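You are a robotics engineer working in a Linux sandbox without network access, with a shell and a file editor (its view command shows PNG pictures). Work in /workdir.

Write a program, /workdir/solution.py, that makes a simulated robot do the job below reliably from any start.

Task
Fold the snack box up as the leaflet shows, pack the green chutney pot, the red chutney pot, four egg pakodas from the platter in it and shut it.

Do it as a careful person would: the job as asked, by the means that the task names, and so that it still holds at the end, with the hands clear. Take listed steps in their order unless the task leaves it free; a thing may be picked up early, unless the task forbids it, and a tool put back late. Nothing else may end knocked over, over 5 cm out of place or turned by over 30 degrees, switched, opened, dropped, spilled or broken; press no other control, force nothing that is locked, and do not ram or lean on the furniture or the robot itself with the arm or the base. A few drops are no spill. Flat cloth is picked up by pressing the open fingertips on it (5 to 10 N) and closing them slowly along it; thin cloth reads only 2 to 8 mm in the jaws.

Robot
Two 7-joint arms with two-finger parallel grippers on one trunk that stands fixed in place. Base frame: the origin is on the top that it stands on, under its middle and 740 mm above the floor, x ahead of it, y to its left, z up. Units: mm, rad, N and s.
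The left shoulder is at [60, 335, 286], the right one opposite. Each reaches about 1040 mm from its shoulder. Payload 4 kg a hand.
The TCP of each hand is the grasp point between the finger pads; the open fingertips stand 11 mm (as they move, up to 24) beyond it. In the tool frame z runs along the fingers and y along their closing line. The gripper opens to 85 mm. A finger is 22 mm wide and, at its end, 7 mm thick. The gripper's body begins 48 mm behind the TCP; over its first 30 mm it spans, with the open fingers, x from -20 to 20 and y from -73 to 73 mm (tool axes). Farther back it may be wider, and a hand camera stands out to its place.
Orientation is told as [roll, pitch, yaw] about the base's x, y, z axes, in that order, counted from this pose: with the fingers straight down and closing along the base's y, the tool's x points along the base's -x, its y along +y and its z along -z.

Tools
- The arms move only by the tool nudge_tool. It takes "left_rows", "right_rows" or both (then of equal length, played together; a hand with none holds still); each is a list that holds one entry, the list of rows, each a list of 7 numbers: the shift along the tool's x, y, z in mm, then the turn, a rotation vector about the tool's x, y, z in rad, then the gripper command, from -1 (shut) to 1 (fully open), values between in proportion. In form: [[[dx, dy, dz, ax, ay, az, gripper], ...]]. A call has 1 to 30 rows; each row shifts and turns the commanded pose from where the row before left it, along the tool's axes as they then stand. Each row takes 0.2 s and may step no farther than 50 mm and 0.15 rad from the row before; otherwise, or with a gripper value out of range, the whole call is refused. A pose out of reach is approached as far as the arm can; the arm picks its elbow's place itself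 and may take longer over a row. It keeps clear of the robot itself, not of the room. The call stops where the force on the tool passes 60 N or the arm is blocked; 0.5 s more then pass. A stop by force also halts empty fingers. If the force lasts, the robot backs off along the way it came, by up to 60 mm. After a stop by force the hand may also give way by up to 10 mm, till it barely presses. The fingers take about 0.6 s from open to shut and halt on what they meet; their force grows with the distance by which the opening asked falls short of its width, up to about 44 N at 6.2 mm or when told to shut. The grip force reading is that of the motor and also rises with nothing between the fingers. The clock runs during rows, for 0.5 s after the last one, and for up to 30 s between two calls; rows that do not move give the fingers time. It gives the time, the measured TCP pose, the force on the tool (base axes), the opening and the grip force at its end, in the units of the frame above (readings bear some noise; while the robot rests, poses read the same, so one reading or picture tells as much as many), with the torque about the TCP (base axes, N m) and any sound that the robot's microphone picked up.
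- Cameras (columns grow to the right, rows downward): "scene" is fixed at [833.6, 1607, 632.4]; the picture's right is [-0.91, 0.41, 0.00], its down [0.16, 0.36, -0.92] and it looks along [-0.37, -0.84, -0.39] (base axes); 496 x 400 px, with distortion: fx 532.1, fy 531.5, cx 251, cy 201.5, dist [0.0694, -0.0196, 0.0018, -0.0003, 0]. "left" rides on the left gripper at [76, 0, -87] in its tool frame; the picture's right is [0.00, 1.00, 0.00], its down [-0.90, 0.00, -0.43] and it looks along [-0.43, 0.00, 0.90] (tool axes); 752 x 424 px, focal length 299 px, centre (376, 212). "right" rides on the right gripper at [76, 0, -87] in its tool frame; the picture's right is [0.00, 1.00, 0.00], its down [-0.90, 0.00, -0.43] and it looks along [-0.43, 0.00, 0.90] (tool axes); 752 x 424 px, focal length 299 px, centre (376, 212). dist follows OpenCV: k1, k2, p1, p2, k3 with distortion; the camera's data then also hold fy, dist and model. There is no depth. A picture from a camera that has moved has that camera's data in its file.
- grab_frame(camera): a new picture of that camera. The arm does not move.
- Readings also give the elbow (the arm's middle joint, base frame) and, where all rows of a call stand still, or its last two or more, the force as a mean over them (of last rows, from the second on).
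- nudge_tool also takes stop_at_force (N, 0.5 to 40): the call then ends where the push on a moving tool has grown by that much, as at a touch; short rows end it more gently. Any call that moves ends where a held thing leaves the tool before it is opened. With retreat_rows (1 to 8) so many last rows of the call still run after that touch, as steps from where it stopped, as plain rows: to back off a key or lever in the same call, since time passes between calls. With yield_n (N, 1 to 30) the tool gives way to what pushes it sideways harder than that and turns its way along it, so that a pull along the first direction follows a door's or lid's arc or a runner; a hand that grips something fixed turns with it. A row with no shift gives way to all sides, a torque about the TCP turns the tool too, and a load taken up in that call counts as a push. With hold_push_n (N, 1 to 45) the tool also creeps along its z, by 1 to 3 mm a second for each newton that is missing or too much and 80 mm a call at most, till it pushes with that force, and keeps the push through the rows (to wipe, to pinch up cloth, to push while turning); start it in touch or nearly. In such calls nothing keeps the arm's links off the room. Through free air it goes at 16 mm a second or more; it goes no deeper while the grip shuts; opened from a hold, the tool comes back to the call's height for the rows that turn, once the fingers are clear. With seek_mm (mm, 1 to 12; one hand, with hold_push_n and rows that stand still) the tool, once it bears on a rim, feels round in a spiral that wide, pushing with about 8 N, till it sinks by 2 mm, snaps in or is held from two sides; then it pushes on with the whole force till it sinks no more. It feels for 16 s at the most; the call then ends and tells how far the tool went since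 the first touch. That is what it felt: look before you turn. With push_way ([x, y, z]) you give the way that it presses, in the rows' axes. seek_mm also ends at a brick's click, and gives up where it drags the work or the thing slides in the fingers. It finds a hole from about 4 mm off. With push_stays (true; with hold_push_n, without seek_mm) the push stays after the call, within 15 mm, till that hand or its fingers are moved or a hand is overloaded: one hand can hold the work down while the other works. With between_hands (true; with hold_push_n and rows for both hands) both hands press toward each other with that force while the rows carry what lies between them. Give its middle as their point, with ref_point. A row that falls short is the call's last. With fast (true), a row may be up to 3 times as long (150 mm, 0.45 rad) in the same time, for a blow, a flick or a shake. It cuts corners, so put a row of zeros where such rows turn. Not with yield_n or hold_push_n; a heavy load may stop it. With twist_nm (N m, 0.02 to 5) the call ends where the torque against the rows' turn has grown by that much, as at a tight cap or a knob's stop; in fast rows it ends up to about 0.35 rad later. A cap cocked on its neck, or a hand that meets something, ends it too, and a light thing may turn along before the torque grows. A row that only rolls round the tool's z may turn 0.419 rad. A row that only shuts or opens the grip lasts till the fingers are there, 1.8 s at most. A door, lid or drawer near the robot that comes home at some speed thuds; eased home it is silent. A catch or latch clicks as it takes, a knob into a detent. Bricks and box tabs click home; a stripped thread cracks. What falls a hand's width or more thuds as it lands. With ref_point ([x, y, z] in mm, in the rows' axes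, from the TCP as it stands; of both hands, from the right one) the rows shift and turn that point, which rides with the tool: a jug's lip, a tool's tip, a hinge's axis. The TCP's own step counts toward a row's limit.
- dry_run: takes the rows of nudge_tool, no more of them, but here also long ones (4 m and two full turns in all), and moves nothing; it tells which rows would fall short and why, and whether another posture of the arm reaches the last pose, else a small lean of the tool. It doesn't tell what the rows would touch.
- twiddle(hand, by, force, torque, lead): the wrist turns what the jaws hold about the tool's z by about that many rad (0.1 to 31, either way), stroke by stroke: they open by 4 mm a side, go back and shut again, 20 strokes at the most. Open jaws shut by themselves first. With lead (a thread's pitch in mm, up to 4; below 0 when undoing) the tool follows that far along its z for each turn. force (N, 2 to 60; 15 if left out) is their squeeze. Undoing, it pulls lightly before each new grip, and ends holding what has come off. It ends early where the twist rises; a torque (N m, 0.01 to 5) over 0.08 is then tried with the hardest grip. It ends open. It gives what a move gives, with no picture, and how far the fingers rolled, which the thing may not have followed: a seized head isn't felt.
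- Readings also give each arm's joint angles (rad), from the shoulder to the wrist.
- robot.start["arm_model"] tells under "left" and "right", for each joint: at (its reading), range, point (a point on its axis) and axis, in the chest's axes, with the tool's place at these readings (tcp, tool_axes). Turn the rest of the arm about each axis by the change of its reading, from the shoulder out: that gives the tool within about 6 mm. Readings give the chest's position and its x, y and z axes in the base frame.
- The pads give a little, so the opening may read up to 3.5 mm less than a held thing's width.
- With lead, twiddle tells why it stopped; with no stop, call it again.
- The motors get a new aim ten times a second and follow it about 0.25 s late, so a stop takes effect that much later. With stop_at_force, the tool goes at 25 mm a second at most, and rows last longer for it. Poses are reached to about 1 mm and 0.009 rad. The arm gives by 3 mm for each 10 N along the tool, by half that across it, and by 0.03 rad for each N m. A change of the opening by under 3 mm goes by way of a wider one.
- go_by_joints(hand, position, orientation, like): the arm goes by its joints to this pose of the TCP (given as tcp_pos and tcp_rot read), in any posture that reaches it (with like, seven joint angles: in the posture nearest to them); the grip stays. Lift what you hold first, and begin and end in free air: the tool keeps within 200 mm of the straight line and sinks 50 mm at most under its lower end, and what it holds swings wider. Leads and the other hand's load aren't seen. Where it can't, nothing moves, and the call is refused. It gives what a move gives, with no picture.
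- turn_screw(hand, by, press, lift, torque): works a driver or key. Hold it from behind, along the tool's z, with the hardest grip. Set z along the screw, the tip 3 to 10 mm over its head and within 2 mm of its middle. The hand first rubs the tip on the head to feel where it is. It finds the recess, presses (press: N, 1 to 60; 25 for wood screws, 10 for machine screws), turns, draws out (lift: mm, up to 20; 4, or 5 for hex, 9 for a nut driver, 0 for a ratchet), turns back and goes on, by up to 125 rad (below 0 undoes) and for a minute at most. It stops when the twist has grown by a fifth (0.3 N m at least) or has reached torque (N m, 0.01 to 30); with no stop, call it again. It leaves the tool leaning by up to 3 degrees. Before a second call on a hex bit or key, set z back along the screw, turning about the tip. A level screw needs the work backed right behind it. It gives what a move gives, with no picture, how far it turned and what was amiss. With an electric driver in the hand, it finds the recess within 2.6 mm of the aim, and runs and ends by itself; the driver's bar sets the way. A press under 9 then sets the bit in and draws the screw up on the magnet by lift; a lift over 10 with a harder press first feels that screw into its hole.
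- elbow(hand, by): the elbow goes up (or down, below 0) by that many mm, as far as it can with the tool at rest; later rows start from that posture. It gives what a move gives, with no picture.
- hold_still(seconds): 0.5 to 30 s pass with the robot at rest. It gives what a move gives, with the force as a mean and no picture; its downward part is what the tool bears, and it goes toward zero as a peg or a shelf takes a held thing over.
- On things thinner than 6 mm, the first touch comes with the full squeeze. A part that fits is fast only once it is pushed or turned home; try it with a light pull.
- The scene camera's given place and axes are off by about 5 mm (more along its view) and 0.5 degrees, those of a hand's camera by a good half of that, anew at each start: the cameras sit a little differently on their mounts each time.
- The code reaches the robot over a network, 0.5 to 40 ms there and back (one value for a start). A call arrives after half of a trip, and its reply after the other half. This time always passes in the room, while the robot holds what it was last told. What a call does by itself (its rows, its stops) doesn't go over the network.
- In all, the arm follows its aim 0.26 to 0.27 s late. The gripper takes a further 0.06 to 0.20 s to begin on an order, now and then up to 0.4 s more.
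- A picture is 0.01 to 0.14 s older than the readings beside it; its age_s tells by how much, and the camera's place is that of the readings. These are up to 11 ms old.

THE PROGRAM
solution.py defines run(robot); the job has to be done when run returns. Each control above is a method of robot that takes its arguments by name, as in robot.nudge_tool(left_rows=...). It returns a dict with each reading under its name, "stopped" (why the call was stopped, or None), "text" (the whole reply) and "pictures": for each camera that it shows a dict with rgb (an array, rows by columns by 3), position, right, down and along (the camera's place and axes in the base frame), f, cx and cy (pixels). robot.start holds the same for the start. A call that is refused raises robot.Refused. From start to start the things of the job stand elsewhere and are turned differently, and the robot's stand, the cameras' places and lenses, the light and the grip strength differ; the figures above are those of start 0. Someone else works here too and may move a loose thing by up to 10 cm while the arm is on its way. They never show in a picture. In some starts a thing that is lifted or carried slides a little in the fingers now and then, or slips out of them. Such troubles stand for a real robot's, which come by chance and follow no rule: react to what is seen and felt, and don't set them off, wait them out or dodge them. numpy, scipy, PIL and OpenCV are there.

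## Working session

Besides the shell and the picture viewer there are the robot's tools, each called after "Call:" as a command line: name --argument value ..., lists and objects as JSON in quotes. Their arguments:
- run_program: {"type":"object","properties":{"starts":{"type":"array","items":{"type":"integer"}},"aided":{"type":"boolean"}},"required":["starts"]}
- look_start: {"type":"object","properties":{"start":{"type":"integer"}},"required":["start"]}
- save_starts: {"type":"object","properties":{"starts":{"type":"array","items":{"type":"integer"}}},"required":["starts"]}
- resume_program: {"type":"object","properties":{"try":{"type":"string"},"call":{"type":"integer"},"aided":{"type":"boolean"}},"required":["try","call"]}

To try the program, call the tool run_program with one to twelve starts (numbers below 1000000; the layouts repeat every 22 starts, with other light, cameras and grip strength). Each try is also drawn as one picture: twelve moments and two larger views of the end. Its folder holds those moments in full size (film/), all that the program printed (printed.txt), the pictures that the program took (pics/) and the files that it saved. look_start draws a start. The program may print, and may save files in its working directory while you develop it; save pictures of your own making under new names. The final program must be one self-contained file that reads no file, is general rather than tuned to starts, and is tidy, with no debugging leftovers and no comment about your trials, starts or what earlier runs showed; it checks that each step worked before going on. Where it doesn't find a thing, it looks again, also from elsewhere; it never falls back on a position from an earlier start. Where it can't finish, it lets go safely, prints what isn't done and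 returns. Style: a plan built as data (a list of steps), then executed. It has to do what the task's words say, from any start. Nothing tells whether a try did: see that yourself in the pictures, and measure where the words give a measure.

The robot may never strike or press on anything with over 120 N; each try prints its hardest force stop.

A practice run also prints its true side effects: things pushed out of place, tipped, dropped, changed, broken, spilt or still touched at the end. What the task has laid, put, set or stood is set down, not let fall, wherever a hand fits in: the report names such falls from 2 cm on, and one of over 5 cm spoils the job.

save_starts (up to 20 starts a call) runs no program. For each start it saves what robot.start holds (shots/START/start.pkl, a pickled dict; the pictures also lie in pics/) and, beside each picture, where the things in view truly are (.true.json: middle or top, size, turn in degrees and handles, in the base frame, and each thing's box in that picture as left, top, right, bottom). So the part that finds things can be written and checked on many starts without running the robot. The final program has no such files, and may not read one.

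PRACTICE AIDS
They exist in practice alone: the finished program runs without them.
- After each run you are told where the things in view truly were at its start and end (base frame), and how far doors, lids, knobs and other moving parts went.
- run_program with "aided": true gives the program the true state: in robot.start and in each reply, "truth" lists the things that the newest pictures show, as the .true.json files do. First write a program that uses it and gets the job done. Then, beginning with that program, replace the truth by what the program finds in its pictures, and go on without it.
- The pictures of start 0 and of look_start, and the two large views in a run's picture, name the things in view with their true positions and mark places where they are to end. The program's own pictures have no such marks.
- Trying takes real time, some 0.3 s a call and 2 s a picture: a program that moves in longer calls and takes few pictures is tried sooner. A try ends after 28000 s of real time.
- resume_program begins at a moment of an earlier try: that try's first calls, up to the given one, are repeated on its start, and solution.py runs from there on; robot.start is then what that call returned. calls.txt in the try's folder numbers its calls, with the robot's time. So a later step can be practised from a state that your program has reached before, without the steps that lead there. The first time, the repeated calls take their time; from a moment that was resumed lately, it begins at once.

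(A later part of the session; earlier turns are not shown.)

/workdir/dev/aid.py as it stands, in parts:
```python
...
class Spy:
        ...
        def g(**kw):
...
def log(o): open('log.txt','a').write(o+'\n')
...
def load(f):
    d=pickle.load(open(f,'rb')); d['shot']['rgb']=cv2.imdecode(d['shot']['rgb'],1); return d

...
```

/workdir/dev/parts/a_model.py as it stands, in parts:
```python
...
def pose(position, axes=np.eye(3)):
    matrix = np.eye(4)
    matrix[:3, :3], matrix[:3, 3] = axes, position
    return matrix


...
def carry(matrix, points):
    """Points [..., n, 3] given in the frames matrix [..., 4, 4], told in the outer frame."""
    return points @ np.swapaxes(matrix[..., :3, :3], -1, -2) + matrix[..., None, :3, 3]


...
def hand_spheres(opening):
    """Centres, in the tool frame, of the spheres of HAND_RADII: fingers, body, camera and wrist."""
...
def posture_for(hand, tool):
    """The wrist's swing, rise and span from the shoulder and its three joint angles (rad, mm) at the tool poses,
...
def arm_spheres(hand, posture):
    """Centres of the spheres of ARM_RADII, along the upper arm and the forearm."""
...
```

```bash
cd /workdir; ls runs/076_start30 | tr '\n' ' ' | cut -c1-1800; echo; tail -5 runs/076_start30/calls.txt; cat dev/psheet.py; cat dev/lib.py
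```

```text
calls.txt film film.png log.pkl log.txt p005_left.pkl p013_left.pkl p016_left.pkl p019_right.pkl p024_right.pkl p030_right.pkl p031_scene.pkl p036_left.pkl p037_scene.pkl p044_right.pkl p045_scene.pkl p048_left.pkl p049_right.pkl p050_scene.pkl p064_right.pkl p065_scene.pkl p074_right.pkl p075_left.pkl p076_scene.pkl p089_right.pkl p090_scene.pkl p094_right.pkl p095_left.pkl p096_scene.pkl p114_right.pkl p115_scene.pkl p120_left.pkl p121_right.pkl p122_scene.pkl p137_right.pkl p138_scene.pkl p141_right.pkl p142_left.pkl p143_scene.pkl p156_right.pkl p157_scene.pkl p161_right.pkl p162_left.pkl p163_scene.pkl p179_right.pkl p180_scene.pkl p187_right.pkl p188_left.pkl p189_scene.pkl p209_right.pkl p210_scene.pkl p212_left.pkl p213_scene.pkl p222_left.pkl p223_scene.pkl p226_right.pkl p227_left.pkl p228_scene.pkl p245_left.pkl p246_scene.pkl p249_left.pkl p250_right.pkl p251_scene.pkl p264_left.pkl p265_scene.pkl p267_right.pkl p268_left.pkl p269_scene.pkl p281_left.pkl p282_scene.pkl p286_left.pkl p287_right.pkl p288_scene.pkl p301_left.pkl p302_scene.pkl p308_left.pkl p309_right.pkl p310_scene.pkl p324_right.pkl p325_scene.pkl p327_left.pkl p328_scene.pkl p340_left.pkl p341_scene.pkl p343_right.pkl p344_left.pkl p345_scene.pkl p357_left.pkl p358_scene.pkl p360_left.pkl p363_left.pkl p365_left.pkl p372_left.pkl p373_scene.pkl p377_left.pkl p380_left.pkl p384_left.pkl p386_left.pkl p393_left.pkl p394_scene.pkl p398_left.pkl p400_left.pkl p405_left.pkl p407_left.pkl p414_left.pkl p415_scene.pkl p419_left.pkl p422_left.pkl p425_left.pkl p427_left.pkl p438_left.pkl p439_scene.pkl p443_left.pkl p447_left.pkl p453_left.pkl p455_left.pkl p462_left.pkl p463_scene.pkl p467_left.pkl p470_left.pkl p473_left.pkl p475_left.pkl p484_left.pkl p485_scene.pkl p491_left.pkl p499_right.pkl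 p

629 992.9 s nudge_tool
630 993.6 s nudge_tool
631 994.7 s nudge_tool
632 994.7 s grab_frame
633 994.8 s grab_frame
import sys
exec(open('/workdir/dev/aid.py').read())
def sheet(ims,cols,out='/workdir/dev/sheet.png',W=500,H=282):
    o=[]
    for t,a in ims:
        a=np.clip(a,0,255).astype(np.uint8)
        if a.ndim==2: a=np.dstack([a]*3)
        if a.shape[1]==496: a=a[60:340]
        a=cv2.resize(a[...,::-1],(W,H),interpolation=cv2.INTER_AREA).copy(); cv2.putText(a,t,(3,14),0,0.45,(0,0,255),1); o.append(a)
    while len(o)%cols: o.append(o[0]*0)
    cv2.imwrite(out,np.vstack([np.hstack(o[i:i+cols]) for i in range(0,len(o),cols)]))
if __name__=='__main__':
    ims=[]
    for n in sys.argv[2:]:
        f=glob.glob(f'/workdir/runs/{sys.argv[1]}/p{int(n):03d}_*.pkl')[0]; d=load(f); ims.append((os.path.basename(f)[:-4]+' '+d['tag'],d['shot']['rgb']))
    sheet(ims,3)
import glob,pickle,json,time,sys,os
_src=''.join(open(f).read() for f in sorted(glob.glob('/workdir/dev/parts/*.py')))
open('/tmp/built_%d.py'%os.getuid(),'w').write(_src)
exec(compile(_src,'/tmp/built_%d.py'%os.getuid(),'exec'))
np.set_printoptions(precision=1,suppress=True,linewidth=200)
def truths(n):
    T={}
    for f in glob.glob(f'/workdir/shots/{n}/pics/*.true.json'):
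        for x in json.load(open(f))['things']: T[x['name']]=x
    return T
def tpose(x,dy=0): return flat_pose(*x['centre'][:2],x['yaw']+dy)
def layouts():
    out={}
    for f in glob.glob('/workdir/shots/*/pics/*.true.json'):
        for x in json.load(open(f))['things']: out.setdefault(int(f.split('/')[3])%22,{})[x['name']]=x
    out[1].setdefault('snack box leaflet',{'centre':[-190,200,0],'yaw':93}); out[13].setdefault('snack box leaflet',{'centre':[460,130,0],'yaw':-130})
    return out
def true_table(n):
    r=np.sqrt(.5); n%=22
    if n==1: return np.array([[1,0,-310],[-1,0,-470],[0,-1,-452],[0,1,-900.]])
    if n==4: return np.array([[1,0,-700],[-1,0,-62],[0,1,-428],[0,-1,-900.]])
    if n==9: return np.array([[1,0,-650],[-1,0,-122],[0,1,-376],[0,-1,-900.]])
    return np.array([[-r,r,-275],[r,-r,-480],[r,r,-940],[-r,-r,-200.]])
def world(n):
    T=layouts()[n%22]; box=tpose(T['snack box'],-90); l=tpose(T['snack box leaflet']); p=tpose(T['platter'])
    return box,Room(l,p,true_table(n))
```

```bash
cd /workdir; for r in 20 1 16; do echo == $r; cut -c1-900 runs/076_start$r/printed.txt | tail -22; done
```

```text
== 20
get set: there is no free way for the hands
get set: there is no free way for the hands
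get set: there is no free way for the hands
get set: there is no free way for the hands
get set: there is no free way for the hands
get set: there is no free way for the hands
Stopped, since too many attempts have failed. Not done: crease the left wing; crease the right wing; crease the lid's flap; raise the back wall; pack the green chutney pot; pack the red chutney pot; pack egg pakoda 1 of 4; pack egg pakoda 2 of 4; pack egg pakoda 3 of 4; pack egg pakoda 4 of 4; shut the lid with its flaps inside
@31 cal 2:  | @56 lw: lfe-44/-0 lbe-43 lw96 | @86 rw: rfe-42 rbe-37/0 rw93 | @111 rfe: rfe83 rw88 | @135 lfe: lfe81 lw88 | @145 move 263,359,30:  | @162 iw: iw76 | @186 fw: lw83 rw82 fw54 | @211 fw: lfe90 lw89 rfe90 rw89 iw95 fw90 wt85 | @224 move 221,531,-83:  | @253 lbe: lbe81 | @278 rbe: rbe81 | @301 recover:  | @306 recover:  | @311 recover:  | @316 recover:  | @321 recover:  [t654, 1604s]
== 1
get set: the fingers have missed the card
get set: the arm stopped: a pose is out of reach
get set: the arm stopped: stopped in row 7 (right hand): the held thing left the tool; the commanded pose is now the measured one
turn the left back ear in: the arm stopped: a pose is out of reach
turn the left back ear in: the arm stopped: a pose is out of reach
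turn the left back ear in: the arm stopped: a pose is out of reach
turn the left back ear in: the arm stopped: a pose is out of reach
turn the left back ear in: the arm stopped: a pose is out of reach
turn the left back ear in: the arm stopped: a pose is out of reach
Stopped, since too many attempts have failed. Not done: turn the left back ear in; crease the left wing; crease the right wing; crease the lid's flap; raise the back wall; pack the green chutney pot; pack the red chutney pot; pack egg pakoda 1 of 4; pack egg pakoda 2 of 4; pack egg pakoda 3 of 4; pack egg pakoda 4 of 4; shut the lid with its flaps inside
@39 cal 2:  | @55 recover:  | @66 move 221,172,-108:  | @93 lw: lw94 lfe-41 lbe-39/0 | @135 recover: lw79 | @154 recover:  | @183 move 156,201,-63: lw89 | @203 rw: rfe-39 rbe-38 rw94 | @213 move 236,221,-99: rw89 | @234 lfe: lfe81 | @255 rfe: rfe80 | @276 iw: iw81 | @290 move 217,86,-81:  | @315 fw: fw53 | @340 fw: lfe90/84 rfe90 iw95/100 fw90 wt85/79 | @361 rbe: rbe81 [t706, 1702s]
== 16
#136 t249 nudg15 | L 123,-90,33 F-3,0,0 w3 g33 de188 | R 0,26,8 F7,8,39 w52 g8 de9 stopped in row 15 (right hand): the arm was blocked (hand on the other arm) the left upper arm leant on something, up to 72 N
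turn the left front ear in: the arm stopped: stopped in row 15 (right hand): the arm was blocked (hand on the other arm); the commanded pose is now the measured one
#137 t249 nudg4 | L 124,-90,35 F0,1,0 w34 g0 de190 | R 0,26,8 F8,10,33 w52 g8 de12 stopped in row 1 (right hand): the arm was blocked (hand on the other arm) the left upper arm leant on something, up to 64 N
#138 t250 nudg2 | L 124,-90,40 F-0,-0,-0 w34 g0 de187 | R -1,25,8 F1,4,8 w50 g2 de12 stopped in row 2 (right hand): the arm was blocked (hand on the other arm) the left upper arm leant on something, up to 59 N
turn the left front ear in: the arm stopped: a pose is out of reach
#144 t256 nudg4 | L 123,-91,74 F-0,0,-0 w34 g0 de163 | R 0,24,20 F-0,0,-0 w50 g0 de10 stopped in row 1 (left hand): the arm was blocked (arm near the other arm) left hand OOR: row 1 (row 1: the arm would meet the other arm; short by 35.0 mm and 0.244 rad) right hand OOR: row 1 (row 1: the arm would meet the other arm; short by 20.0 mm and 0.052 rad)
turn the left front ear in: the arm stopped: stopped in row 1 (left hand): the arm was blocked (arm near the other arm); the commanded pose is now the measured one
#436 t767 nudg6 | R -231,-1,9 F2,-0,4 w50 g0 de18 stopped in row 6 (right hand): the arm was blocked
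pack egg pakoda 1 of 4: the food is not where it was
pack egg pakoda 1 of 4: the food is not where it was
pack egg pakoda 1 of 4: the food is not where it was
pack egg pakoda 1 of 4: the food is not where it was
pack egg pakoda 1 of 4: the food does not show at its place in the box
pack egg pakoda 3 of 4: the food is not where it was
pack egg pakoda 3 of 4: the food is not where it was
pack egg pakoda 3 of 4: the food is not where it was
pack egg pakoda 3 of 4: the food is not where it was
pack egg pakoda 3 of 4: the food is not where it was
pack egg pakoda 3 of 4: the food is not where it was
Stopped, since too many attempts have failed. Not done: pack egg pakoda 3 of 4; pack egg pakoda 4 of 4; shut the lid with its flaps inside
@34 cal 4 2:  | @49 move 258,416,43:  | @66 rw: rw94 rfe-41 rbe-41 | @96 lw: lw94 lfe-44 lbe-40 | @122 rfe: rfe82 | @180 recover: lw83 lfe-15 | @209 lfe: rw88 lw89 lfe81 e4 | @228 iw: iw76 | @246 fw: rw82 lw83 lfe88 fw55 | @260 move 286,343,31: lw89 | @285 fw: rw89 rfe90 iw95 fw90 wt85 | @302 move 226,220,-114:  | @326 rbe: rbe81 | @343 move 366,382,36:  | @362 lbe: lbe83 | @377 move 247,239,-109:  | @398 lf: lf54 | @423 rwg: rwg85 | @447 lwg: lwg84 | @463 bw: bw35 | @476 move 294,474,-110:  | @495 p:  | @517 p:  e4 | @533 recover:  | @549 recover:  | @565 recover: l-5 | @581 recover:  | @615 recover:  | @615 p:  | @635 p:  e3 | @659 recover:  | @677 recover:  | @692 recover:  | @710 recover:  | @727 recover:  [t1113, 2439s]
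```

```bash
cd /workdir; cat dev/fake.py; cat dev/top.py | head -40
```

```text
"""kinematic stand-in: planning only"""
exec(open('/workdir/dev/lib.py').read())
from types import SimpleNamespace
class Fake:
    Refused=KeyError
    def __init__(s,n):
        s.start=pickle.load(open(f'/workdir/shots/{n%22}/start.pkl','rb')); s.r={k:v for k,v in s.start.items() if k!='pictures'}; s.r['stopped']=None; s.t=0; s.calls=0
        s.T={h:pose(s.r[h+'_tcp_pos'],Rotation.from_euler('xyz',s.r[h+'_tcp_rot']).as_matrix()@DOWN_POSE) for h in HANDS}
    def reply(s):
        for h in HANDS: s.r[h+'_tcp_pos']=s.T[h][:3,3].copy(); s.r[h+'_tcp_rot']=Rotation.from_matrix(s.T[h][:3,:3]@DOWN_POSE).as_euler('xyz')
        for h in HANDS: s.r[h+'_elbow']=arm_spheres(h,posture_for(h,s.T[h])[0])[2]
        s.r['text']=''; s.calls+=1; s.r['heard']='click'; return dict(s.r)
    def nudge_tool(s,**k):
        for h in HANDS:
            if h+'_rows' in k:
                rows=k[h+'_rows'][0]
                for r in rows: s.T[h]=s.T[h]@pose(r[:3],Rotation.from_rotvec(r[3:6]).as_matrix())
                w=(r[6]+1)*42.5; s.r[h+'_opening']=58 if abs(w-53)<1e-3 else max(w,3) ; s.r[h+'_finger_force']=20 if w<43 else 0; s.r[h+'_ft_force']=[0,0,k.get('hold_push_n',0)]
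        s.t+=0.2*len(rows)+0.5; return s.reply()
    def hold_still(s,seconds): s.t+=seconds; return s.reply()
    def go_by_joints(s,hand,position,orientation,like): s.T[hand]=pose(position,Rotation.from_euler('xyz',orientation).as_matrix()@DOWN_POSE); return s.reply()
W=SimpleNamespace(); Arms.bear_on=lambda s,h,w,f:0*w
class Eyes:
    def __init__(s,robot,arms): s.arms=arms; s.n=0; W.left=[('green',(-39,78)),('red',(39,78))]+[('pakoda',p) for p in product((-39,39),(-82,-6))]
    first=dict.fromkeys(('scene',*HANDS))
    def take(s,c): s.n+=1; return SimpleNamespace(place=s.arms.tool(c)@CAMERA_POSE) if c in HANDS else None
def survey(p): return W.world[0],replace(W.world[1],doubt=30)
def find_room(*a): return W.world[1]
def calibrate(p,room,box,l): return box
def track_room(p,room,box,angles): return room
def find_box(p,room,box,guesses,panels): return box,guesses[0]
def search_box(p,room,box,angles): return box
def track_box(p,room,box,angles): return box
def find_food(p,room,box,middle,span,plainly):
    if plainly: return sorted([(k,carry(room.platter,np.array([[*p,12.]]))[0]) for k,p in W.left],key=lambda x:np.linalg.norm(x[1]-middle))
    W.k=getattr(W,'k',0)+(middle[2]>10)
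    if middle[2]>10 and W.k%2==0: W.left.remove(min(W.left,key=lambda x:np.linalg.norm(carry(room.platter,np.array([[*x[1],12.]]))[0]-middle)))
    return [(k,middle) for k in('green','red','pakoda')]
def trial(n,seed=0):
    rb=Fake(n); ELBOW_SWIVEL.update(left=0.,right=0.); j=Job(rb); box,room=world(n); out=[]; t0=time.time()
    if seed:
        g=np.random.default_rng(seed*100+n)
        for _ in range(200):
            b=shifted(box,g.uniform(40,100)*level(g.uniform(0,360))); pts=card_points({})
            if room.card_room(b,pts,pts[:0])>0 and room.on_table(carry(b,PANELS['floor'].outline))>-30: box=b; break
    if os.environ.get('REAL'):
        d=pickle.load(open(sorted(glob.glob(f'/workdir/runs/074_start{n}/p*scene.pkl'))[-1],'rb')); room=Room(*d['room'])
    W.world=box,room
    do,sl=j.tick_off,j.slide
    def do2(step): do(step); out.append(''.join(w[0] for w in getattr(step,'panel','p').split()))
    def sl2(h,g,p,o): sl(h,g,p,o); out.append(f"[{h[0].upper()}{','.join(str(round(x)) for x in flat_place(j.box))}]")
    j.tick_off,j.slide=do2,sl2
    try: j.work(); res='ok'
    except Trouble as e: res=f'FAIL {e}'
    print(n,res,f'sim {rb.t:.0f}s calls {rb.calls} pics {j.eyes.n} cpu {time.time()-t0:.0f}s',' '.join(out),flush=True)
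if __name__=='__main__':
    for a in sys.argv[1:]: trial(*map(int,a.split(':')))
exec(open('/workdir/dev/data.py').read())
def top(room,boxes,S=0.42,R=(-500,900,-800,800)):
    im=np.full((int((R[1]-R[0])*S),int((R[3]-R[2])*S),3),255,np.uint8)
    P=lambda p:np.int32(np.stack([(R[3]-np.asarray(p)[...,1])*S,(R[1]-np.asarray(p)[...,0])*S],-1))
    g=np.stack(np.meshgrid(R[1]-np.arange(im.shape[0])/S,R[3]-np.arange(im.shape[1])/S,indexing='ij'),-1)
    im[(g@room.table[:,:2].T+room.table[:,2]).max(-1)<0]=(200,220,235)
    for x,y,z,r in STAND:
        if z<200: cv2.circle(im,tuple(P([x,y])),int(r*S),(90,90,90),1)
    for M,sz,c in((room.leaflet,LEAFLET,(200,0,0)),(room.platter,PLATTER,(0,140,255))):
        cv2.polylines(im,[P(carry(M,np.array([(-1,-1,0),(1,-1,0),(1,1,0),(-1,1,0)])*sz))],True,c,2)
    for (b,a),c in zip(boxes,((0,0,0),(0,0,255),(0,160,0),(255,0,255),(0,200,200))):
        for poly in card_polygons(b,a): cv2.polylines(im,[P(poly)],True,c,1)
    return im
if __name__=='__main__':
    ims=[]
    for n in (9,1,4):
        b,room=true_world(n); B=[(b,{})]
        if n==9: B+=[(flat_pose(-83,-262,-127),{})]
        ims.append(top(room,B))
    cv2.imwrite('/workdir/dev/sheet.png',np.hstack(ims))
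```

```bash
cd /workdir; dev/lg 076_start20 278 312 150; echo; dev/lg 076_start1 361 385 260; echo; dev/lg 076_start1 39 55 200;  dev/lg 076_start1 93 154 170 | grep -v elbo | head -60
```

```text
@278 rbe: rbe81 t478 [1235s]
#279 t491 n10 | L 30,83,78 F1,-1,0 w32 g0 de43 
#282 t492 n4 | L 32,83,33 F-1,-1,0 w32 g0 de38 
#283 t494 n4 | L 31,83,33 F1,0,0 w3 g20 de38 
#284 t498 n19 | L -35,-35,36 F-0,0,-0 w3 g20 de18 
#285 t502 n18 | L -69,-215,34 F-3,-0,-0 w4 g21 de19 
#286 t509 n30 | L 165,-476,35 F-1,0,-1 w3 g20 de76 
#287 t510 elbo0 | L 166,-477,35 F-0,-1,-1 w3 g20 de46  left hand OOR: row 1
#288 t511 n3 | L 190,-479,35 F-0,-0,-1 w3 g20 de58 
#289 t512 elbo0 | L 190,-479,35 F-0,0,-0 w3 g20 de58  left hand OOR: row 1
#290 t514 n6 | L 33,90,74 F-0,0,0 w18 g0 de25 
#291 t516 n4 | L 145,100,99 F-0,-1,0 w18 g0 de3 | R 66,-321,236 F-0,-0,1 w49 g0 de13 
#292 t518 n5 | L 289,55,123 F-1,-0,0 w18 g0 de19 | R -8,-169,235 F0,1,0 w49 g0 de74 
#293 t520 elbo0 | R -8,-169,234 F0,-1,1 w49 g0 de10 
#294 t522 n3 | L 418,-23,160 F1,-0,0 w18 g0 de29 | R -1,-113,222 F-0,-1,0 w49 g0 de39 
#297 t527 n1 | L 416,-27,175 F0,-0,0 w18 g0 de26 
#298 t528 n1 | R -3,-118,236 F0,-0,-0 w49 g0 de39 
#299 t529 n1 | R -1,-117,225 F-0,0,-0 w49 g0 de38 
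@301 recover:  t529 [1338s]
#302 t552 n1 | L 415,-28,190 F-0,0,-0 w18 g0 de19 
#303 t552 n1 | R -1,-117,241 F-0,0,-0 w49 g0 de40 
#304 t553 n1 | R -4,-118,225 F-0,-1,0 w49 g0 de40 
@306 recover:  t553 [1387s]
#307 t577 n1 | L 416,-28,205 F1,-0,0 w18 g0 de17 
#308 t578 n1 | R -4,-118,240 F-0,-0,1 w49 g0 de39 
#309 t579 n1 | R -2,-117,224 F-0,-0,-1 w49 g0 de38 
@311 recover:  t579 [1443s]
#312 t604 n1 | L 415,-28,219 F0,1,-1 w18 g0 de11 

@361 rbe: rbe81 t645 [1588s]
#362 t648 n5 | L -33,23,74 F0,1,-1 w50 g0 de5 | R -118,-109,77 F-1,1,0 w36 g0 de21 
#366 t650 n4 | L -25,26,6 F-1,-1,10 w50 g1 de26 
#367 t652 n6 | L -25,26,6 F1,-2,19 w51 g4 de30 
#368 t656 n15 | L -25,26,6 F3,-4,21 w52 g5 de31 | R -123,-76,30 F-2,2,0 w3 g31 de80 
#369 t657 elbo0 | L -25,26,6 F2,-2,21 w52 g5 de31 | R -123,-76,30 F-2,2,-0 w3 g32 de38  right hand OOR: row 1
#370 t659 n7 | L -25,26,6 F2,-3,21 w52 g5 de29 | R -115,-60,30 F-2,4,-0 w3 g32 de125  right hand OOR: row 4 (row 4: the arm would meet the robot's body; short by 2.0 mm and 0.07 rad)
#371 t661 n4 | L -25,26,6 F3,-1,19 w51 g4 de29 | R -114,-61,31 F-1,1,-0 w34 g0 de123 
#372 t662 elbo0 | L -25,26,6 F2,-3,19 w51 g4 de29 | R -114,-61,31 F-0,-0,0 w34 g0 de123  right hand OOR: row 1
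#373 t663 n2 | L -25,26,6 F1,-1,19 w51 g4 de29 | R -111,-63,54 F1,-0,1 w34 g0 de128  right hand OOR: row 2 (row 2: the arm would meet the robot's body; short by 19.0 mm and 0.0 rad)
#374 t664 elbo0 | L -25,26,6 F1,-3,19 w51 g4 de29 | R -111,-63,54 F0,-1,2 w34 g1 de128  right hand OOR: row 1
#375 t665 n3 | L -30,26,16 F1,-0,-0 w50 g0 de22 LT3l
#376 t666 n2 | L -26,25,82 F0,-0,0 w50 g0 de5 
#377 t666 elbo0 | R -111,-63,54 F0,0,1 w34 g0 de128  right hand OOR: row 1
#378 t667 n6 | L -26,67,104 F0,0,-0 w50 g0 de7 | R -111,-62,55 F-1,-0,1 w34 g0 de130  right hand OOR: row 1 (row 1: the arm would meet the robot's body; short by 34.0 mm and 0.105 rad)
#379 t668 elbo0 | R -111,-62,55 F0,0,1 w34 g0 de130  right hand OOR: row 1
#380 t669 n10 | L -30,85,117 F0,-0,0 w50 g0 de6 | R -111,-62,55 F0,-0,-0 w34 g0 de130  right hand OOR: row 1 (row 1: the arm would meet the robot's body; short by 20.0 mm and 0.07 rad)
#381 t670 elbo0 | R -111,-62,55 F-0,0,-1 w34 g0 de130  right hand OOR: row 1
#382 t670 n10 | L -36,104,127 F0,-0,0 w50 g0 de10 | R -111,-62,55 F-0,1,-0 w34 g0 de130  right hand OOR: row 1 (row 1: the arm would meet the robot's body; short by 22.0 mm and 0.07 rad)
#383 t671 elbo0 | R -111,-62,55 F0,0,1 w34 g0 de130  right hand OOR: row 1
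#384 t672 n1 | L -37,103,144 F1,0,0 w50 g0 de9 
#385 t673 n1 | R -110,-62,65 F1,-1,-0 w34 g0 de135  right hand OOR: row 1 (row 1: the arm would meet the robot's body; short by 10.0 mm and 0.0 rad)

@39 cal 2:  t76 [148s]
#40 t96 n5 | L 138,128,292 F0,0,-0 w86 g0 de38 | R 49,7,91 F0,0,-1 w72 g0 de7 
#41 t97 n4 | L 141,180,330 F0,0,0 w86 g0 de39 | R 99,2,79 F0,-0,1 w72 g0 de63 
#42 t98 elbo0 | R 99,2,79 F1,-0,0 w72 g0 de45  right hand OOR: row 1
#45 t100 n6 | R 97,1,8 F2,-0,7 w72 g1 de43 
#46 t102 n4 | R 96,1,8 F-2,-2,15 w54 g7 de40 
#47 t103 n1 | L 140,178,344 F0,0,-1 w86 g0 de40 
#48 t105 n4 | R 95,0,11 F0,0,0 w66 g0 de41 
#49 t106 n2 | R 98,1,71 F-0,0,-0 w66 g0 de43 
#50 t108 n5 | L 70,103,255 F-0,0,0 w86 g0 de26 | R 17,-95,135 F-0,1,0 w66 g0 de88 
#51 t109 elbo0 | R 18,-95,134 F0,-0,0 w66 g0 de67  right hand OOR: row 1
#52 t110 n2 | L 49,88,227 F-0,0,0 w86 g0 de19 | R -1,-157,162 F-0,0,0 w66 g0 de83 
#53 t112 elbo0 | R 0,-157,162 F-1,0,1 w66 g0 de48  right hand OOR: row 1
@55 recover:  t112 [212s]
@93 lw: lw94 lfe-41 lbe-39/0 t179 [379s]
#94 t192 n6 | L -379,39,161 F0,1,1 w51 g0 de58 | R -32,-55,132 F-0,0,0 w32 g0 de11 
#96 t194 n3 | L -440,-55,161 F1,-0,-0 w51 g0 de50 | R -43,-88,74 F1,0,-1 w32 g0 de12 
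#99 t196 n4 | R -44,-87,30 F-0,-1,-0 w32 g0 de9 
#100 t197 n4 | R -44,-87,30 F0,-0,2 w3 g32 de9 
#101 t202 n19 | R -117,0,32 F-0,1,-1 w3 g32 de43 
#102 t206 n18 | R -157,66,32 F-1,-1,0 w3 g32 de49 
#103 t210 n16 | R -167,71,33 F-2,11,-0 w18 g37 de57 
#105 t214 n6 | R -42,-85,74 F1,-0,-0 w18 g2 de19 
#106 t216 n5 | L 493,-127,168 F-1,1,-0 w51 g0 de50 | R 2,13,191 F0,-0,-0 w18 g0 de10 
#107 t218 n2 | L 612,-91,166 F0,-0,-1 w51 g0 de41 | R 12,54,234 F-1,0,-1 w18 g0 de7 
#110 t221 n5 | R 20,-13,253 F-0,-0,-0 w18 g0 de44 
#111 t223 n5 | R -30,-5,280 F0,-0,1 w18 g0 de78 
#113 t226 n2 | R -50,-5,292 F1,-0,1 w18 g0 de65 
#117 t231 n5 | L 158,-398,185 F0,0,-0 w51 g0 de8 | R -78,23,301 F0,0,-1 w18 g0 de34 
#118 t233 n5 | L 6,-199,206 F0,-0,0 w51 g0 de34 | R -106,48,310 F-1,0,1 w18 g0 de33 
#119 t235 n2 | L -14,-112,213 F-0,-1,0 w51 g0 de47 | R -117,58,315 F0,-0,-1 w18 g0 de32 
#122 t237 n4 | L 15,-103,123 F-0,-1,-0 w31 g0 de22 
#123 t242 n3 | L 43,-87,72 F-1,0,-1 w31 g0 de79 
#127 t244 n4 | L 41,-87,68 F0,-0,0 w31 g0 de115  left hand OOR: row 2 (row 2: joint 4 at its end (1 is at the shoulder); short by 18.0 mm and 0.0 rad)
#128 t245 n1 | L 43,-87,84 F-0,-0,1 w31 g0 de115 
#130 t247 n1 | R -120,57,328 F0,-0,-0 w18 g0 de31 
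#132 t250 n5 | L 38,-291,240 F-1,-1,-1 w31 g0 de60 | R -54,-3,237 F-1,0,-1 w18 g0 de46 
@135 recover: lw79 t251 [535s]
#136 t260 n4 | R 9,-5,185 F0,-1,-0 w72 g0 de51 
#137 t261 n4 | R 61,-3,130 F-1,0,-0 w72 g0 de101 
#139 t264 n4 | R 96,-2,79 F-0,1,0 w72 g0 de85 
#143 t268 n6 | R 94,-2,7 F-0,0,0 w73 g1 de31 
#144 t270 n4 | R 96,-3,7 F-1,-0,7 w57 g20 de31 
#145 t272 n21 | R 108,-40,9 F0,-1,0 w51 g0 de36 LT7r
#146 t273 n1 | L 79,-261,256 F0,-0,1 w31 g0 de57 
#148 t274 n2 | R 95,0,75 F-0,0,-1 w53 g0 de39 
#150 t278 n4 | L 205,-374,201 F0,0,0 w31 g0 de63 | R 53,52,171 F0,1,-0 w53 g0 de44 
#152 t280 n2 | L 292,-415,161 F-0,1,-0 w31 g0 de32 | R 13,54,239 F1,0,0 w53 g0 de44 
@154 recover:  t280 [607s]
```

```bash
cd /workdir; dev/lg 076_start16 122 146 230; cat > /tmp/g1.py <<'E'
exec(open('/workdir/dev/aid.py').read())
def readings(run):
    f=open(f'/workdir/runs/{run}/log.pkl','rb'); o={}
    while True:
        try: d=pickle.load(f); o[d['n']]=d
        except EOFError: return o
def tool(r,h): return pose(r[h+'_tcp_pos'],Rotation.from_euler('xyz',r[h+'_tcp_rot']).as_matrix()@DOWN_POSE)
if __name__=='__main__':
  R=readings(sys.argv[1]); h=sys.argv[2]
  for n in map(int,sys.argv[3:]):
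    if n not in R: continue
    r=R[n]; T=tool(r,h); p,room=posture_for(h,T); g=carry(T,hand_spheres(r[h+'_opening'])); a=arm_spheres(h,p)
    D=np.linalg.norm(np.vstack([g,a])[:,None]-STAND[:,:3],axis=-1)-BODY_RADII[:,None]-STAND[:,3]; i,k=np.unravel_index(D.argmin(),D.shape)
    print(n,'tcp',T[:3,3],'z',(T[:3,2]*100).round(),'wrist',g[-1],'elb',np.array(r[h+'_elbow']),'model',a[2],'q',np.round(r[h+'_joint angles'],1),'post',p[3:],'gap',round(D.min()),i,STAND[k,:3])
E
python /tmp/g1.py 076_start1 right 362 368 369 370 373; python /tmp/g1.py 076_start16 left 127 128 129 130 131 132 133 134 135 136
```

```text
@122 rfe: rfe82 t226 [524s]
#123 t229 n4 | L 172,47,131 F-0,0,0 w36 g0 de85 | R -25,1,189 F-1,0,0 w50 g0 de26 
#124 t231 elbo0 | L 173,47,131 F1,-1,-1 w36 g0 de35  left hand OOR: row 1
#125 t233 n4 | L 159,-33,110 F-1,-0,-0 w36 g0 de73 | R -15,15,141 F-1,-0,0 w50 g0 de23 
#126 t234 elbo0 | L 159,-33,110 F1,-0,0 w36 g0 de46  left hand OOR: row 1
#127 t236 n4 | L 131,-90,88 F1,0,-0 w36 g0 de64 | R -6,22,97 F-0,-1,-0 w50 g0 de20 
#128 t237 elbo0 | L 131,-91,89 F0,-1,0 w36 g0 de64  left hand OOR: row 1
#129 t238 n2 | L 115,-109,78 F0,1,-0 w36 g0 de85 | R -1,23,77 F0,-1,1 w50 g0 de21 
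#130 t239 elbo0 | L 116,-108,78 F0,0,1 w36 g0 de51  left hand OOR: row 1
#134 t241 n4 | R 1,27,8 F0,-0,4 w50 g1 de9 
#135 t242 n6 | R 1,27,8 F-0,-0,19 w51 g3 de9 
#136 t249 n15 | L 123,-90,33 F-3,0,0 w3 g33 de188 | R 0,26,8 F7,8,39 w52 g8 de9 stopped in row 15 (right hand): the arm was blocked (hand on the other arm) the left upper arm leant on something, up to 72 N
#137 t249 n4 | L 124,-90,35 F0,1,0 w34 g0 de190 | R 0,26,8 F8,10,33 w52 g8 de12 stopped in row 1 (right hand): the arm was blocked (hand on the other arm) the left upper arm leant on something, up to 64 N
#138 t250 n2 | L 124,-90,40 F-0,-0,-0 w34 g0 de187 | R -1,25,8 F1,4,8 w50 g2 de12 stopped in row 2 (right hand): the arm was blocked (hand on the other arm) the left upper arm leant on something, up to 59 N
#139 t251 n3 | R -1,25,8 F-0,4,10 w50 g2 de12  right hand OOR: row 1 (row 1: the arm would meet the other arm; short by 14.0 mm and 0.0 rad) the left upper arm leant on something, up to 19 N
#140 t252 n1 | L 123,-91,74 F-1,-0,-0 w34 g0 de207  the left upper arm leant on something, up to 21 N
#141 t254 elbo0 | L 123,-91,74 F-0,0,0 w34 g0 de160  left hand OOR: row 1
#142 t254 n2 | R -0,24,19 F0,-1,0 w50 g0 de10  right hand OOR: row 1 (row 1: the arm would meet the other arm; short by 21.0 mm and 0.0 rad)
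#143 t255 elbo0 | L 123,-91,74 F-1,-1,-1 w34 g0 de160  left hand OOR: row 1
#144 t256 n4 | L 123,-91,74 F-0,0,-0 w34 g0 de163 | R 0,24,20 F-0,0,-0 w50 g0 de10 stopped in row 1 (left hand): the arm was blocked (arm near the other arm) left hand OOR: row 1 (row 1: the arm would meet the other arm; short by 
#145 t257 n1 | L 123,-92,89 F0,1,1 w34 g0 de171 
#146 t258 elbo0 | L 123,-92,89 F0,0,0 w34 g0 de171  left hand OOR: row 1
362 tcp [ 92.1 189.5  99.4] z [-13.  14. -98.] wrist [131.5 146.8 403.4] elb [ 77.9 -73.9 617.7] model [ 97.8 -77.9 620.8] q [ 1.5  0.7  0.2  1.7 -0.4  0.7 -1.9] post [0.2 0.7 2. ] gap 27 17 [  60. -330.  286.]
368 tcp [119.5 197.6  53. ] z [  2.  21. -98.] wrist [113.2 132.4 355.5] elb [ 12.8 -49.9 592.1] model [ 91.3 -57.5 605.1] q [ 1.8  0.7  0.5  1.8 -0.7  0.5 -2.6] post [ 0.   0.4 -3.1] gap 27 17 [  60. -330.  286.]
369 tcp [119.4 197.5  53.1] z [  3.  21. -98.] wrist [111.4 131.3 355.3] elb [ 52.  -55.3 602.9] model [ 90.3 -57.9 605.5] q [ 1.6  0.7  0.3  1.8 -0.4  0.5 -2.8] post [-0.   0.4 -3.1] gap 27 17 [  60. -330.  286.]
370 tcp [134.1 191.9  53.2] z [ 12.  18. -98.] wrist [ 98.1 136.5 355.6] elb [-38.  -41.2 575.5] model [ 82.4 -55.4 604.1] q [ 1.9  0.8  0.7  1.8 -0.7  0.6 -3.1] post [-0.2  0.5 -2.4] gap 27 17 [  60. -330.  286.]
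373 tcp [132.5 188.3  76.3] z [ 11.  18. -98.] wrist [ 97.4 134.1 379. ] elb [-42.5 -52.9 588.3] model [ 80.9 -70.8 616.8] q [ 2.   0.8  0.7  1.8 -0.7  0.7 -3.1] post [-0.2  0.5 -2.5] gap 27 17 [  60. -330.  286.]
127 tcp [415.3 440.8 110. ] z [ 25.  -7. -97.] wrist [337.2 462.5 408.7] elb [222.6 337.4 675.6] model [193.7 393.9 679.9] q [-0.   0.4  0.6  2.3 -0.9  0.5 -1.3] post [-0.5  0.4 -1.7] gap 27 17 [ 60. 330. 286.]
128 tcp [415.3 440.7 110.3] z [ 25.  -7. -96.] wrist [336.7 462.2 408.9] elb [222.6 337.4 675.6] model [193.2 393.6 680.1] q [-0.   0.4  0.6  2.3 -0.9  0.5 -1.3] post [-0.5  0.4 -1.7] gap 27 17 [ 60. 330. 286.]
129 tcp [416.1 416.4  99.2] z [ 26.  -6. -96.] wrist [334.9 434.8 397.3] elb [239.7 308.5 667.5] model [202.7 384.4 678.1] q [ 0.2  0.4  0.7  2.3 -1.1  0.5 -1.7] post [-0.6  0.3 -2.3] gap 27 17 [ 60. 330. 286.]
130 tcp [416.2 416.9  99.6] z [ 26.  -6. -96.] wrist [334.4 435.7 397.5] elb [222.8 338.3 675.8] model [202.3 384.8 678.2] q [-0.   0.4  0.5  2.3 -1.   0.4 -1.9] post [-0.6  0.3 -2.2] gap 27 17 [ 60. 330. 286.]
134 tcp [416.2 416.7  99.4] z [ 26.  -6. -96.] wrist [335.  435.7 397.5] elb [222.8 338.3 675.8] model [202.7 384.8 678.1] q [-0.   0.4  0.5  2.3 -1.   0.4 -1.8] post [-0.6  0.3 -2.2] gap 27 17 [ 60. 330. 286.]
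135 tcp [416.2 416.7  99.6] z [ 26.  -6. -96.] wrist [335.  435.7 397.7] elb [222.8 338.3 675.8] model [202.5 384.7 678.2] q [-0.   0.4  0.5  2.3 -1.   0.4 -1.8] post [-0.6  0.3 -2.2] gap 27 17 [ 60. 330. 286.]
136 tcp [414.2 429.6  55.5] z [  8.  21. -97.] wrist [389.7 364.  357. ] elb [303.3 175.7 592.2] model [272.6 351.9 648.5] q [ 0.6  0.7  1.   2.2 -1.   0.5 -2.8] post [0.6 0.3 1.9] gap 27 17 [ 60. 330. 286.]
```

```bash
cd /workdir; grep -h -o "the arm would meet[^;]*\|joint [0-9] at its end\|leant on[^|]*\|arm was blocked[^;|]*" runs/076_*/log.txt runs/074_*/log.txt | cut -c1-60 | sed 's/[0-9][0-9]* N//' | sort | uniq -c | sort -rn | head -20; for f in runs/076_*/log.txt; do echo -n "$f "; grep -c 'de1[0-9][0-9]\|de2[0-9][0-9]' $f; done | sed 's/runs.076_start//; s/.log.txt//' | tr '\n' ';'; grep -n "would meet" runs/076_*/log.txt | sed 's/runs.076_start//; s/.log.txt:[0-9]*:/ /' | awk '{print $1,$2}' | tr '\n' ';'
```

```text
     22 the arm would meet the robot's body
     21 arm was blocked
      9 the arm would meet the other arm
      3 arm was blocked (hand on the other arm) the left upper arm l
      2 leant on something, up to 
      2 arm was blocked (hand on something outside)
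      1 joint 4 at its end
      1 arm was blocked (arm near the other arm) left hand OOR: row 
1 59;10 17;12 13;15 17;16 27;19 14;20 11;21 10;25 18;27 24;30 11;6 19;1 #29;1 #370;1 #373;1 #378;1 #380;1 #382;1 #385;1 #388;1 #390;1 #392;1 #395;1 #398;1 #400;1 #402;1 #405;1 #408;1 #410;1 #412;1 #415;1 #418;1 #420;1 #422;1 #425;16 #139;16 #142;16 #144;16 #147;27 #76;27 #77;27 #78;
```

```bash
cd /workdir; cat > /tmp/g2.py <<'E'
exec(open('/tmp/g1.py').read().split("if __name__")[0])
for f in sorted(glob.glob('/workdir/runs/%s_*/log.pkl'%sys.argv[1])):
    run=f.split('/')[3]; R=readings(run); ns=sorted(R)
    for h in HANDS:
        last=0; prev=None
        for n in ns:
            r=R[n]; T=tool(r,h); p,room=posture_for(h,T); ELBOW_SWIVEL[h]=0
            if r[h+'_joint angles'][1]<0: prev=None; continue
            de=np.linalg.norm(arm_spheres(h,p)[2]-r[h+'_elbow'])
            if de>135 and last<=135 and prev is not None: print(run[9:],n,h[0],'z%d de%d>%d'%(T[2,3],last,de),'span%d'%p[2],'post',prev[3:],p[3:],'q',np.round(r[h+'_joint angles'],1)[[1,2,4,5,6]])
            last=de; prev=p
E
python /tmp/g2.py 076; dev/lg 076_start27 68 79 230
```

```text
1 287 r z265 de52>136 span507 post [-0.1  1.   0.6] [-0.2  1.2  1.6] q [ 0.5  1.2 -0.3  1.2 -1.1]
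12 356 l z137 de33>139 span300 post [-0.1  0.9 -0.6] [ 1.   0.6 -2.3] q [ 0.5  1.1  0.2  0.3 -1.4]
12 545 l z208 de56>137 span407 post [-0.1  1.  -1.8] [ 0.1  1.1 -2.8] q [ 0.4  1.3 -0.3  1.2 -2.3]
15 274 l z174 de36>173 span435 post [-0.   0.6  0.2] [ 0.1  0.9 -1. ] q [ 0.6  1.2 -0.5  1.1 -0.4]
15 276 l z266 de61>171 span477 post [ 0.1  1.  -1. ] [ 0.2  1.3 -2.3] q [ 0.5  1.4 -0.3  1.3 -1.7]
15 337 l z138 de50>158 span414 post [-0.   0.6 -0.6] [-0.1  1.  -1.8] q [ 0.6  1.  -0.6  1.1 -1.2]
16 136 l z55 de50>187 span338 post [-0.6  0.3 -2.2] [0.6 0.3 1.9] q [ 0.7  1.  -1.   0.5 -2.8]
16 338 l z205 de47>185 span427 post [-0.   0.6 -0.1] [ 0.1  1.  -1.6] q [ 0.5  1.4 -0.5  1.2 -0.9]
16 610 l z186 de50>170 span409 post [-0.1  0.8 -0.4] [-0.   1.1 -1.6] q [ 0.5  1.3 -0.5  1.2 -1. ]
16 612 l z270 de38>138 span477 post [-0.   1.1 -1.6] [ 0.1  1.3 -2.8] q [ 0.4  1.3 -0.3  1.4 -2.3]
16 643 l z328 de63>148 span549 post [-0.1  1.4 -0. ] [-0.2  1.3  1.2] q [ 0.5 -1.2  0.4  1.3  0.7]
16 654 l z219 de47>200 span493 post [0.2 1.1 0.6] [0.  1.2 2.1] q [ 0.7 -1.2  0.6  1.4  1.5]
19 9 l z171 de56>152 span344 post [-0.1  1.2 -0.1] [-0.1  1.1  1.1] q [ 0.5 -1.1  0.2  1.1  0.6]
19 281 l z153 de50>173 span436 post [ 0.   0.7 -0.5] [ 0.1  0.9 -1.9] q [ 0.6  1.1 -0.5  1.1 -1.3]
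20 9 l z166 de52>145 span356 post [-0.1  1.2  0.1] [-0.1  1.1  1.3] q [ 0.5 -1.   0.2  1.1  0.9]
20 11 l z139 de66>149 span325 post [-0.1  1.1  1.3] [-0.2  1.   2.6] q [ 0.5 -1.   0.2  1.   2. ]
21 12 l z140 de45>148 span374 post [-0.1  1.2  1.4] [-0.2  1.1  2.8] q [ 0.6 -0.9  0.2  1.1  2.3]
25 264 l z192 de26>154 span495 post [-0.4  0.8 -1.1] [ 0.1  1.2 -2.8] q [ 0.6  1.  -0.4  1.3 -2.2]
25 630 l z261 de75>163 span485 post [-0.1  1.2  0.7] [-0.1  1.3  1.7] q [ 0.5 -1.2  0.4  1.3  1.2]
27 11 l z153 de72>152 span329 post [-0.1  1.2  0.9] [-0.2  1.   2.1] q [ 0.5 -1.1  0.2  1.1  1.6]
27 177 l z193 de41>172 span459 post [ 0.   0.7 -0. ] [-0.1  1.   1.2] q [ 0.6 -1.1  0.5  1.1  0.6]
27 264 l z52 de13>229 span244 post [0.6 0.5 0.2] [0.8 0.5 0.2] q [ 0.9 -1.1  1.2  1.1 -0.4]
27 294 l z220 de47>155 span452 post [ 0.   0.8 -0.5] [ 0.1  1.1 -1.9] q [ 0.5  1.3 -0.4  1.2 -1.4]
30 9 l z160 de63>160 span336 post [-0.1  1.3  0.4] [-0.2  1.   1.8] q [ 0.5 -1.1  0.2  1.   1.2]
6 10 l z190 de57>141 span378 post [-0.1  1.4 -0.4] [-0.1  1.2  0.9] q [ 0.5 -1.1  0.2  1.2  0.4]
6 675 l z286 de60>145 span484 post [-0.1  1.5  0.9] [-0.1  1.4  1.9] q [ 0.4 -1.2  0.3  1.5  1.4]
6 677 l z277 de47>135 span476 post [-0.1  1.4  1.9] [-0.1  1.4  2.8] q [ 0.4 -1.2  0.3  1.4  2.4]
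#68 t141 hold0 | L 1,3,8 F-1,5,40 w52 g12 de44 | R 3,-58,18 F-6,-12,13 w0 g32 de23 
#69 t142 n5 | L 2,2,8 F-3,-2,39 w52 g10 de38 | R -0,-117,69 F0,0,-0 w0 g33 de30 
#70 t143 n3 | L 2,0,13 F0,0,1 w49 g0 de40 LT3l
#71 t144 n2 | L -2,-1,86 F-1,-1,-1 w49 g0 de32 
#72 t146 n6 | L 211,185,159 F1,-0,0 w49 g0 de45 | R -31,-71,172 F0,0,0 w0 g32 de24 
#73 t147 n4 | L 313,387,234 F-0,-1,-1 w49 g0 de41 | R -56,-43,241 F0,0,-0 w0 g33 de17 
@75 lw: lfe-39 lbe-38 lw94 t147 [312s]
#76 t158 n4 | R -55,-47,230 F0,0,0 w32 g0 de18  right hand OOR: row 1 (row 1: the arm would meet the other arm; short by 33.0 mm and 0.035 rad)
#77 t159 n6 | R -55,-47,230 F-1,0,-0 w32 g0 de18  right hand OOR: row 1 (row 1: the arm would meet the other arm; short by 26.0 mm and 0.035 rad)
#78 t160 n6 | R -55,-47,230 F0,1,0 w32 g0 de18  right hand OOR: row 1 (row 1: the arm would meet the other arm; short by 25.0 mm and 0.035 rad)
#79 t161 n1 | L 312,387,252 F0,1,-1 w49 g0 de41 
```

```bash
cd /workdir; cut -c1-400 runs/076_start27/printed.txt | tail -22; dev/lg 076_start27 259 270 200; python /tmp/g1.py 076_start27 left 261 262 263 264;  python /tmp/g1.py 076_start27 left 73 76; python /tmp/g1.py 076_start27 right 73 76; dev/lg 076_start27 79 92 120; grep -h -B2 -A3 "arm was blocked" runs/076_start19/log.txt | cut -c1-170 | head -24
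```

```text
get set: the arm stopped: a pose is out of reach
#266 t470 hold0 | L -67,-66,31 F-2,-1,1 w3 g37 de236 | R 27,-1,9 F1,1,2 w50 g0 de20 stopped (left hand): the force on the tool passed its limit at 60 N (the readings are from after the stop) (ha
#282 t495 nudg6 | R -205,2,11 F1,-0,2 w50 g0 de22 stopped in row 6 (right hand): the arm was blocked
#283 t497 nudg6 | R -204,2,11 F1,-0,3 w50 g0 de35 stopped in row 6 (right hand): the arm was blocked
#284 t500 nudg6 | R -204,2,11 F2,-0,4 w50 g0 de59 stopped in row 6 (right hand): the arm was blocked
#306 t539 nudg6 | R -205,23,10 F1,-0,2 w50 g1 de6 stopped in row 6 (right hand): the arm was blocked (hand on something outside)
#307 t542 nudg6 | R -205,23,11 F1,-1,2 w50 g0 de2 stopped in row 6 (right hand): the arm was blocked (hand on something outside)
#308 t544 nudg6 | R -205,23,11 F1,0,2 w50 g0 de13 stopped in row 6 (right hand): the arm was blocked
crease the right wing: the right wing stands at 3 degrees
shut the lid with its flaps inside: the flap has not gone in
shut the lid with its flaps inside: the flap has not gone in
shut the lid with its flaps inside: the lid stands at 64 degrees
shut the lid with its flaps inside: the lid stands at 57 degrees
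shut the lid with its flaps inside: the lid stands at 61 degrees
shut the lid with its flaps inside: the lid stands at 63 degrees
Stopped, since too many attempts have failed. Not done: shut the lid with its flaps inside
@35 cal 5:  | @52 rw: rfe-40 rbe-37/0 rw93 | @75 lw: lfe-39 lbe-38 lw94 | @83 recover:  | @93 move 316,419,19:  | @116 rfe: rfe84 rw86 | @139 lfe: lfe81 lw89 | @159 iw: iw82 | @182 fw: lw83 fw54 | @209 fw: rfe90 lfe90 lw89 iw95/90 fw90 wt85 | @225 move 278,329,-103:  | @248 rbe: rbe83 | @276 lbe: lbe79 | @299 lf: lf57/0 | @320 lwg: lwg89/1 | @345 recover:  | @368 rwg: rwg87/3 | @386 bw: bw33/-0 | 
#259 t455 n4 | R 26,1,8 F1,-1,5 w50 g1 de10 
#260 t457 n6 | R 26,1,8 F1,-1,21 w51 g4 de10 
#261 t461 n15 | L -116,-79,31 F-0,-1,-0 w3 g37 de49 | R 26,0,8 F1,-1,20 w52 g5 de10 
#262 t463 n7 | L -98,-60,31 F1,-1,3 w3 g36 de26 | R 26,0,8 F1,-0,20 w52 g5 de10 
#263 t465 n7 | L -71,-63,31 F0,-2,1 w3 g37 de14 | R 26,1,8 F1,1,21 w52 g4 de10 
#264 t468 n2 | L -67,-66,31 F-11,8,5 w3 g36 de230 | R 28,-1,8 F10,-5,24 w52 g3 de22 
#265 t469 elbo0 | L -67,-66,31 F-3,6,11 w3 g37 de235 | R 28,-2,8 F5,-3,22 w52 g5 de19  left hand OOR: row 1
#266 t470 hold0 | L -67,-66,31 F-2,-1,1 w3 g37 de236 | R 27,-1,9 F1,1,2 w50 g0 de20 stopped (left hand): the force on the tool passed its limit at 60 N (the readings are from after the stop) (ha
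#267 t471 n9 | L -67,-66,30 F-1,0,0 w3 g36 de234 | R 27,-1,9 F1,-0,2 w50 g0 de18 LT1r
#268 t473 n8 | L -90,-58,32 F-1,-0,-1 w3 g37 de207 | R 27,-1,10 F0,-0,3 w50 g1 de18 
#269 t476 elbo0 | L -90,-58,32 F-0,-1,-2 w3 g37 de2 | R 27,-1,10 F-0,1,3 w50 g0 de18  left hand OOR: row 1
#270 t477 n4 | L -92,-58,75 F-0,1,0 w24 g0 de6 | R 27,-1,9 F1,0,2 w50 g0 de18 
261 tcp [233.8 468.2  52.9] z [-20. -36. -91.] wrist [295.5 578.9 335.2] elb [260.8 472.2 626.6] model [224.4 503.8 632.1] q [-0.6  0.6  0.3  2.2 -0.3  0.8  0.1] post [-0.1  0.8 -0.1] gap 27 17 [ 60. 330. 286.]
262 tcp [254.  438.8  52.3] z [-41.  -4. -91.] wrist [381.1 452.7 334.1] elb [294.3 391.9 630.6] model [284.9 415.9 631.2] q [-0.2  0.6  0.2  2.2  0.   0.7  0.3] post [0.2 0.8 0.1] gap 27 17 [ 60. 330. 286.]
263 tcp [241.1 405.2  52.6] z [-27.  31. -91.] wrist [326.1 310.4 334.7] elb [276.4 300.5 645. ] model [278.3 313.9 645.4] q [0.2 0.5 0.1 2.4 0.5 0.5 0.3] post [0.6 0.5 0.2] gap 27 17 [ 60. 330. 286.]
264 tcp [236.1 401.4  52.2] z [-20.  34. -92.] wrist [296.6 297.6 337.4] elb [314.9 509.8 565.6] model [268.3 301.5 650.5] q [-0.6  0.9 -1.1  2.5  1.2  1.1 -0.4] post [0.8 0.5 0.2] gap 27 17 [ 60. 330. 286.]
73 tcp [281.8 910.2 254.8] z [  -1.   -0. -100.] wrist [283.4 911.7 564.3] elb [133.6 634.6 564.5] model [170.7 618.3 571.8] q [-1.3  0.8 -0.3  0.8  0.2  1.6  1.1] post [0.  1.6 1.2] gap 27 17 [ 60. 330. 286.]
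76 tcp [282.1 909.9 256.1] z [  -0.    0. -100.] wrist [283.6 909.3 565.6] elb [134.4 632.5 565.4] model [170.4 616.1 574.2] q [-1.3  0.8 -0.3  0.8  0.2  1.6  1.1] post [0.  1.5 1.2] gap 27 17 [ 60. 330. 286.]
73 tcp [182.7 348.6 263.9] z [ 17.  10. -98.] wrist [130.1 318.5 567.4] elb [ 35.   24.5 511.8] model [ 96.5   7.6 534.5] q [-1.5 -1.  -2.4  0.5 -0.5  1.6 -0.7] post [-0.2  1.6  0.9] gap 17 10 [ 60. 330. 286.]
76 tcp [186.5 347.8 252.1] z [ 16.   8. -98.] wrist [138.3 321.7 556.7] elb [ 37.1  28.1 507.6] model [100.9  10.8 529.5] q [-1.6 -1.  -2.4  0.5 -0.5  1.6 -0.7] post [-0.1  1.6  0.9] gap 16 10 [ 60. 330. 286.]
#79 t161 n1 | L 312,387,252 F0,1,-1 w49 g0 de41 
#80 t161 n1 | R -56,-48,244 F1,1,-0 w32 g0 de14 
#81 t162 n2 | R -37,-63,239 F-0,-0,-1 w32 g0 de2 
@83 recover:  t162 [345s]
#84 t173 n4 | R -40,-86,72 F-0,-0,0 w32 g0 de11 
#87 t175 n4 | R -41,-86,29 F0,-0,0 w32 g0 de14 
#88 t176 n4 | R -41,-86,28 F-0,-1,0 w3 g36 de14 
#89 t179 n12 | R 29,-129,31 F-0,-0,-0 w3 g37 de16 
#90 t181 n6 | R -41,-87,72 F1,0,1 w18 g0 de12 
#91 t183 n3 | R -90,-55,226 F-0,1,-1 w18 g0 de17 
#264 t459 elbo0 | L -382,-23,70 F-0,0,-1 w0 g30 de58  left hand OOR: row 1
#268 t461 nudg4 | R -204,-25,8 F1,1,5 w50 g0 de14 
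#269 t464 nudg6 | R -204,-25,9 F1,1,3 w50 g0 de15 stopped in row 6 (right hand): the arm was blocked
#270 t466 nudg6 | R -204,-25,9 F3,1,5 w50 g0 de20 stopped in row 6 (right hand): the arm was blocked
#271 t468 nudg6 | R -205,-26,9 F7,2,31 w52 g9 de21 
#272 t469 nudg7 | L -374,-21,1 F-14,1,2 w0 g26 de58 | R -205,-26,8 F8,2,39 w53 g12 de22 
#273 t470 elbo0 | L -375,-21,1 F-14,-0,1 w0 g27 de49 | R -205,-26,8 F9,2,40 w53 g12 de22  left hand OOR: row 1
--
#340 t578 nudg5 | L -264,-143,76 F-0,0,0 w0 g28 de54 | R -261,-1,80 F-0,-0,0 w50 g0 de24 
#344 t580 nudg4 | R -256,2,10 F0,1,3 w50 g0 de3 
#345 t582 nudg6 | R -256,2,11 F-0,1,1 w50 g0 de11 stopped in row 6 (right hand): the arm was blocked
#346 t585 nudg6 | R -256,2,11 F2,-0,2 w50 g0 de15 stopped in row 6 (right hand): the arm was blocked
#347 t586 nudg6 | R -257,2,10 F6,-1,30 w52 g6 de21 
#348 t589 nudg6 | R -256,2,11 F1,1,4 w50 g0 de24 stopped in row 6 (right hand): the arm was blocked
#349 t590 nudg6 | R -258,2,10 F8,0,32 w52 g7 de26 
#350 t592 nudg7 | L -268,-136,2 F-0,-20,9 w0 g27 de59 | R -258,4,11 F9,1,38 w53 g10 de27 
#351 t593 elbo0 | L -268,-136,2 F-1,-19,9 w0 g27 de59 | R -258,4,11 F10,0,39 w53 g10 de28  left hand OOR: row 1
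```

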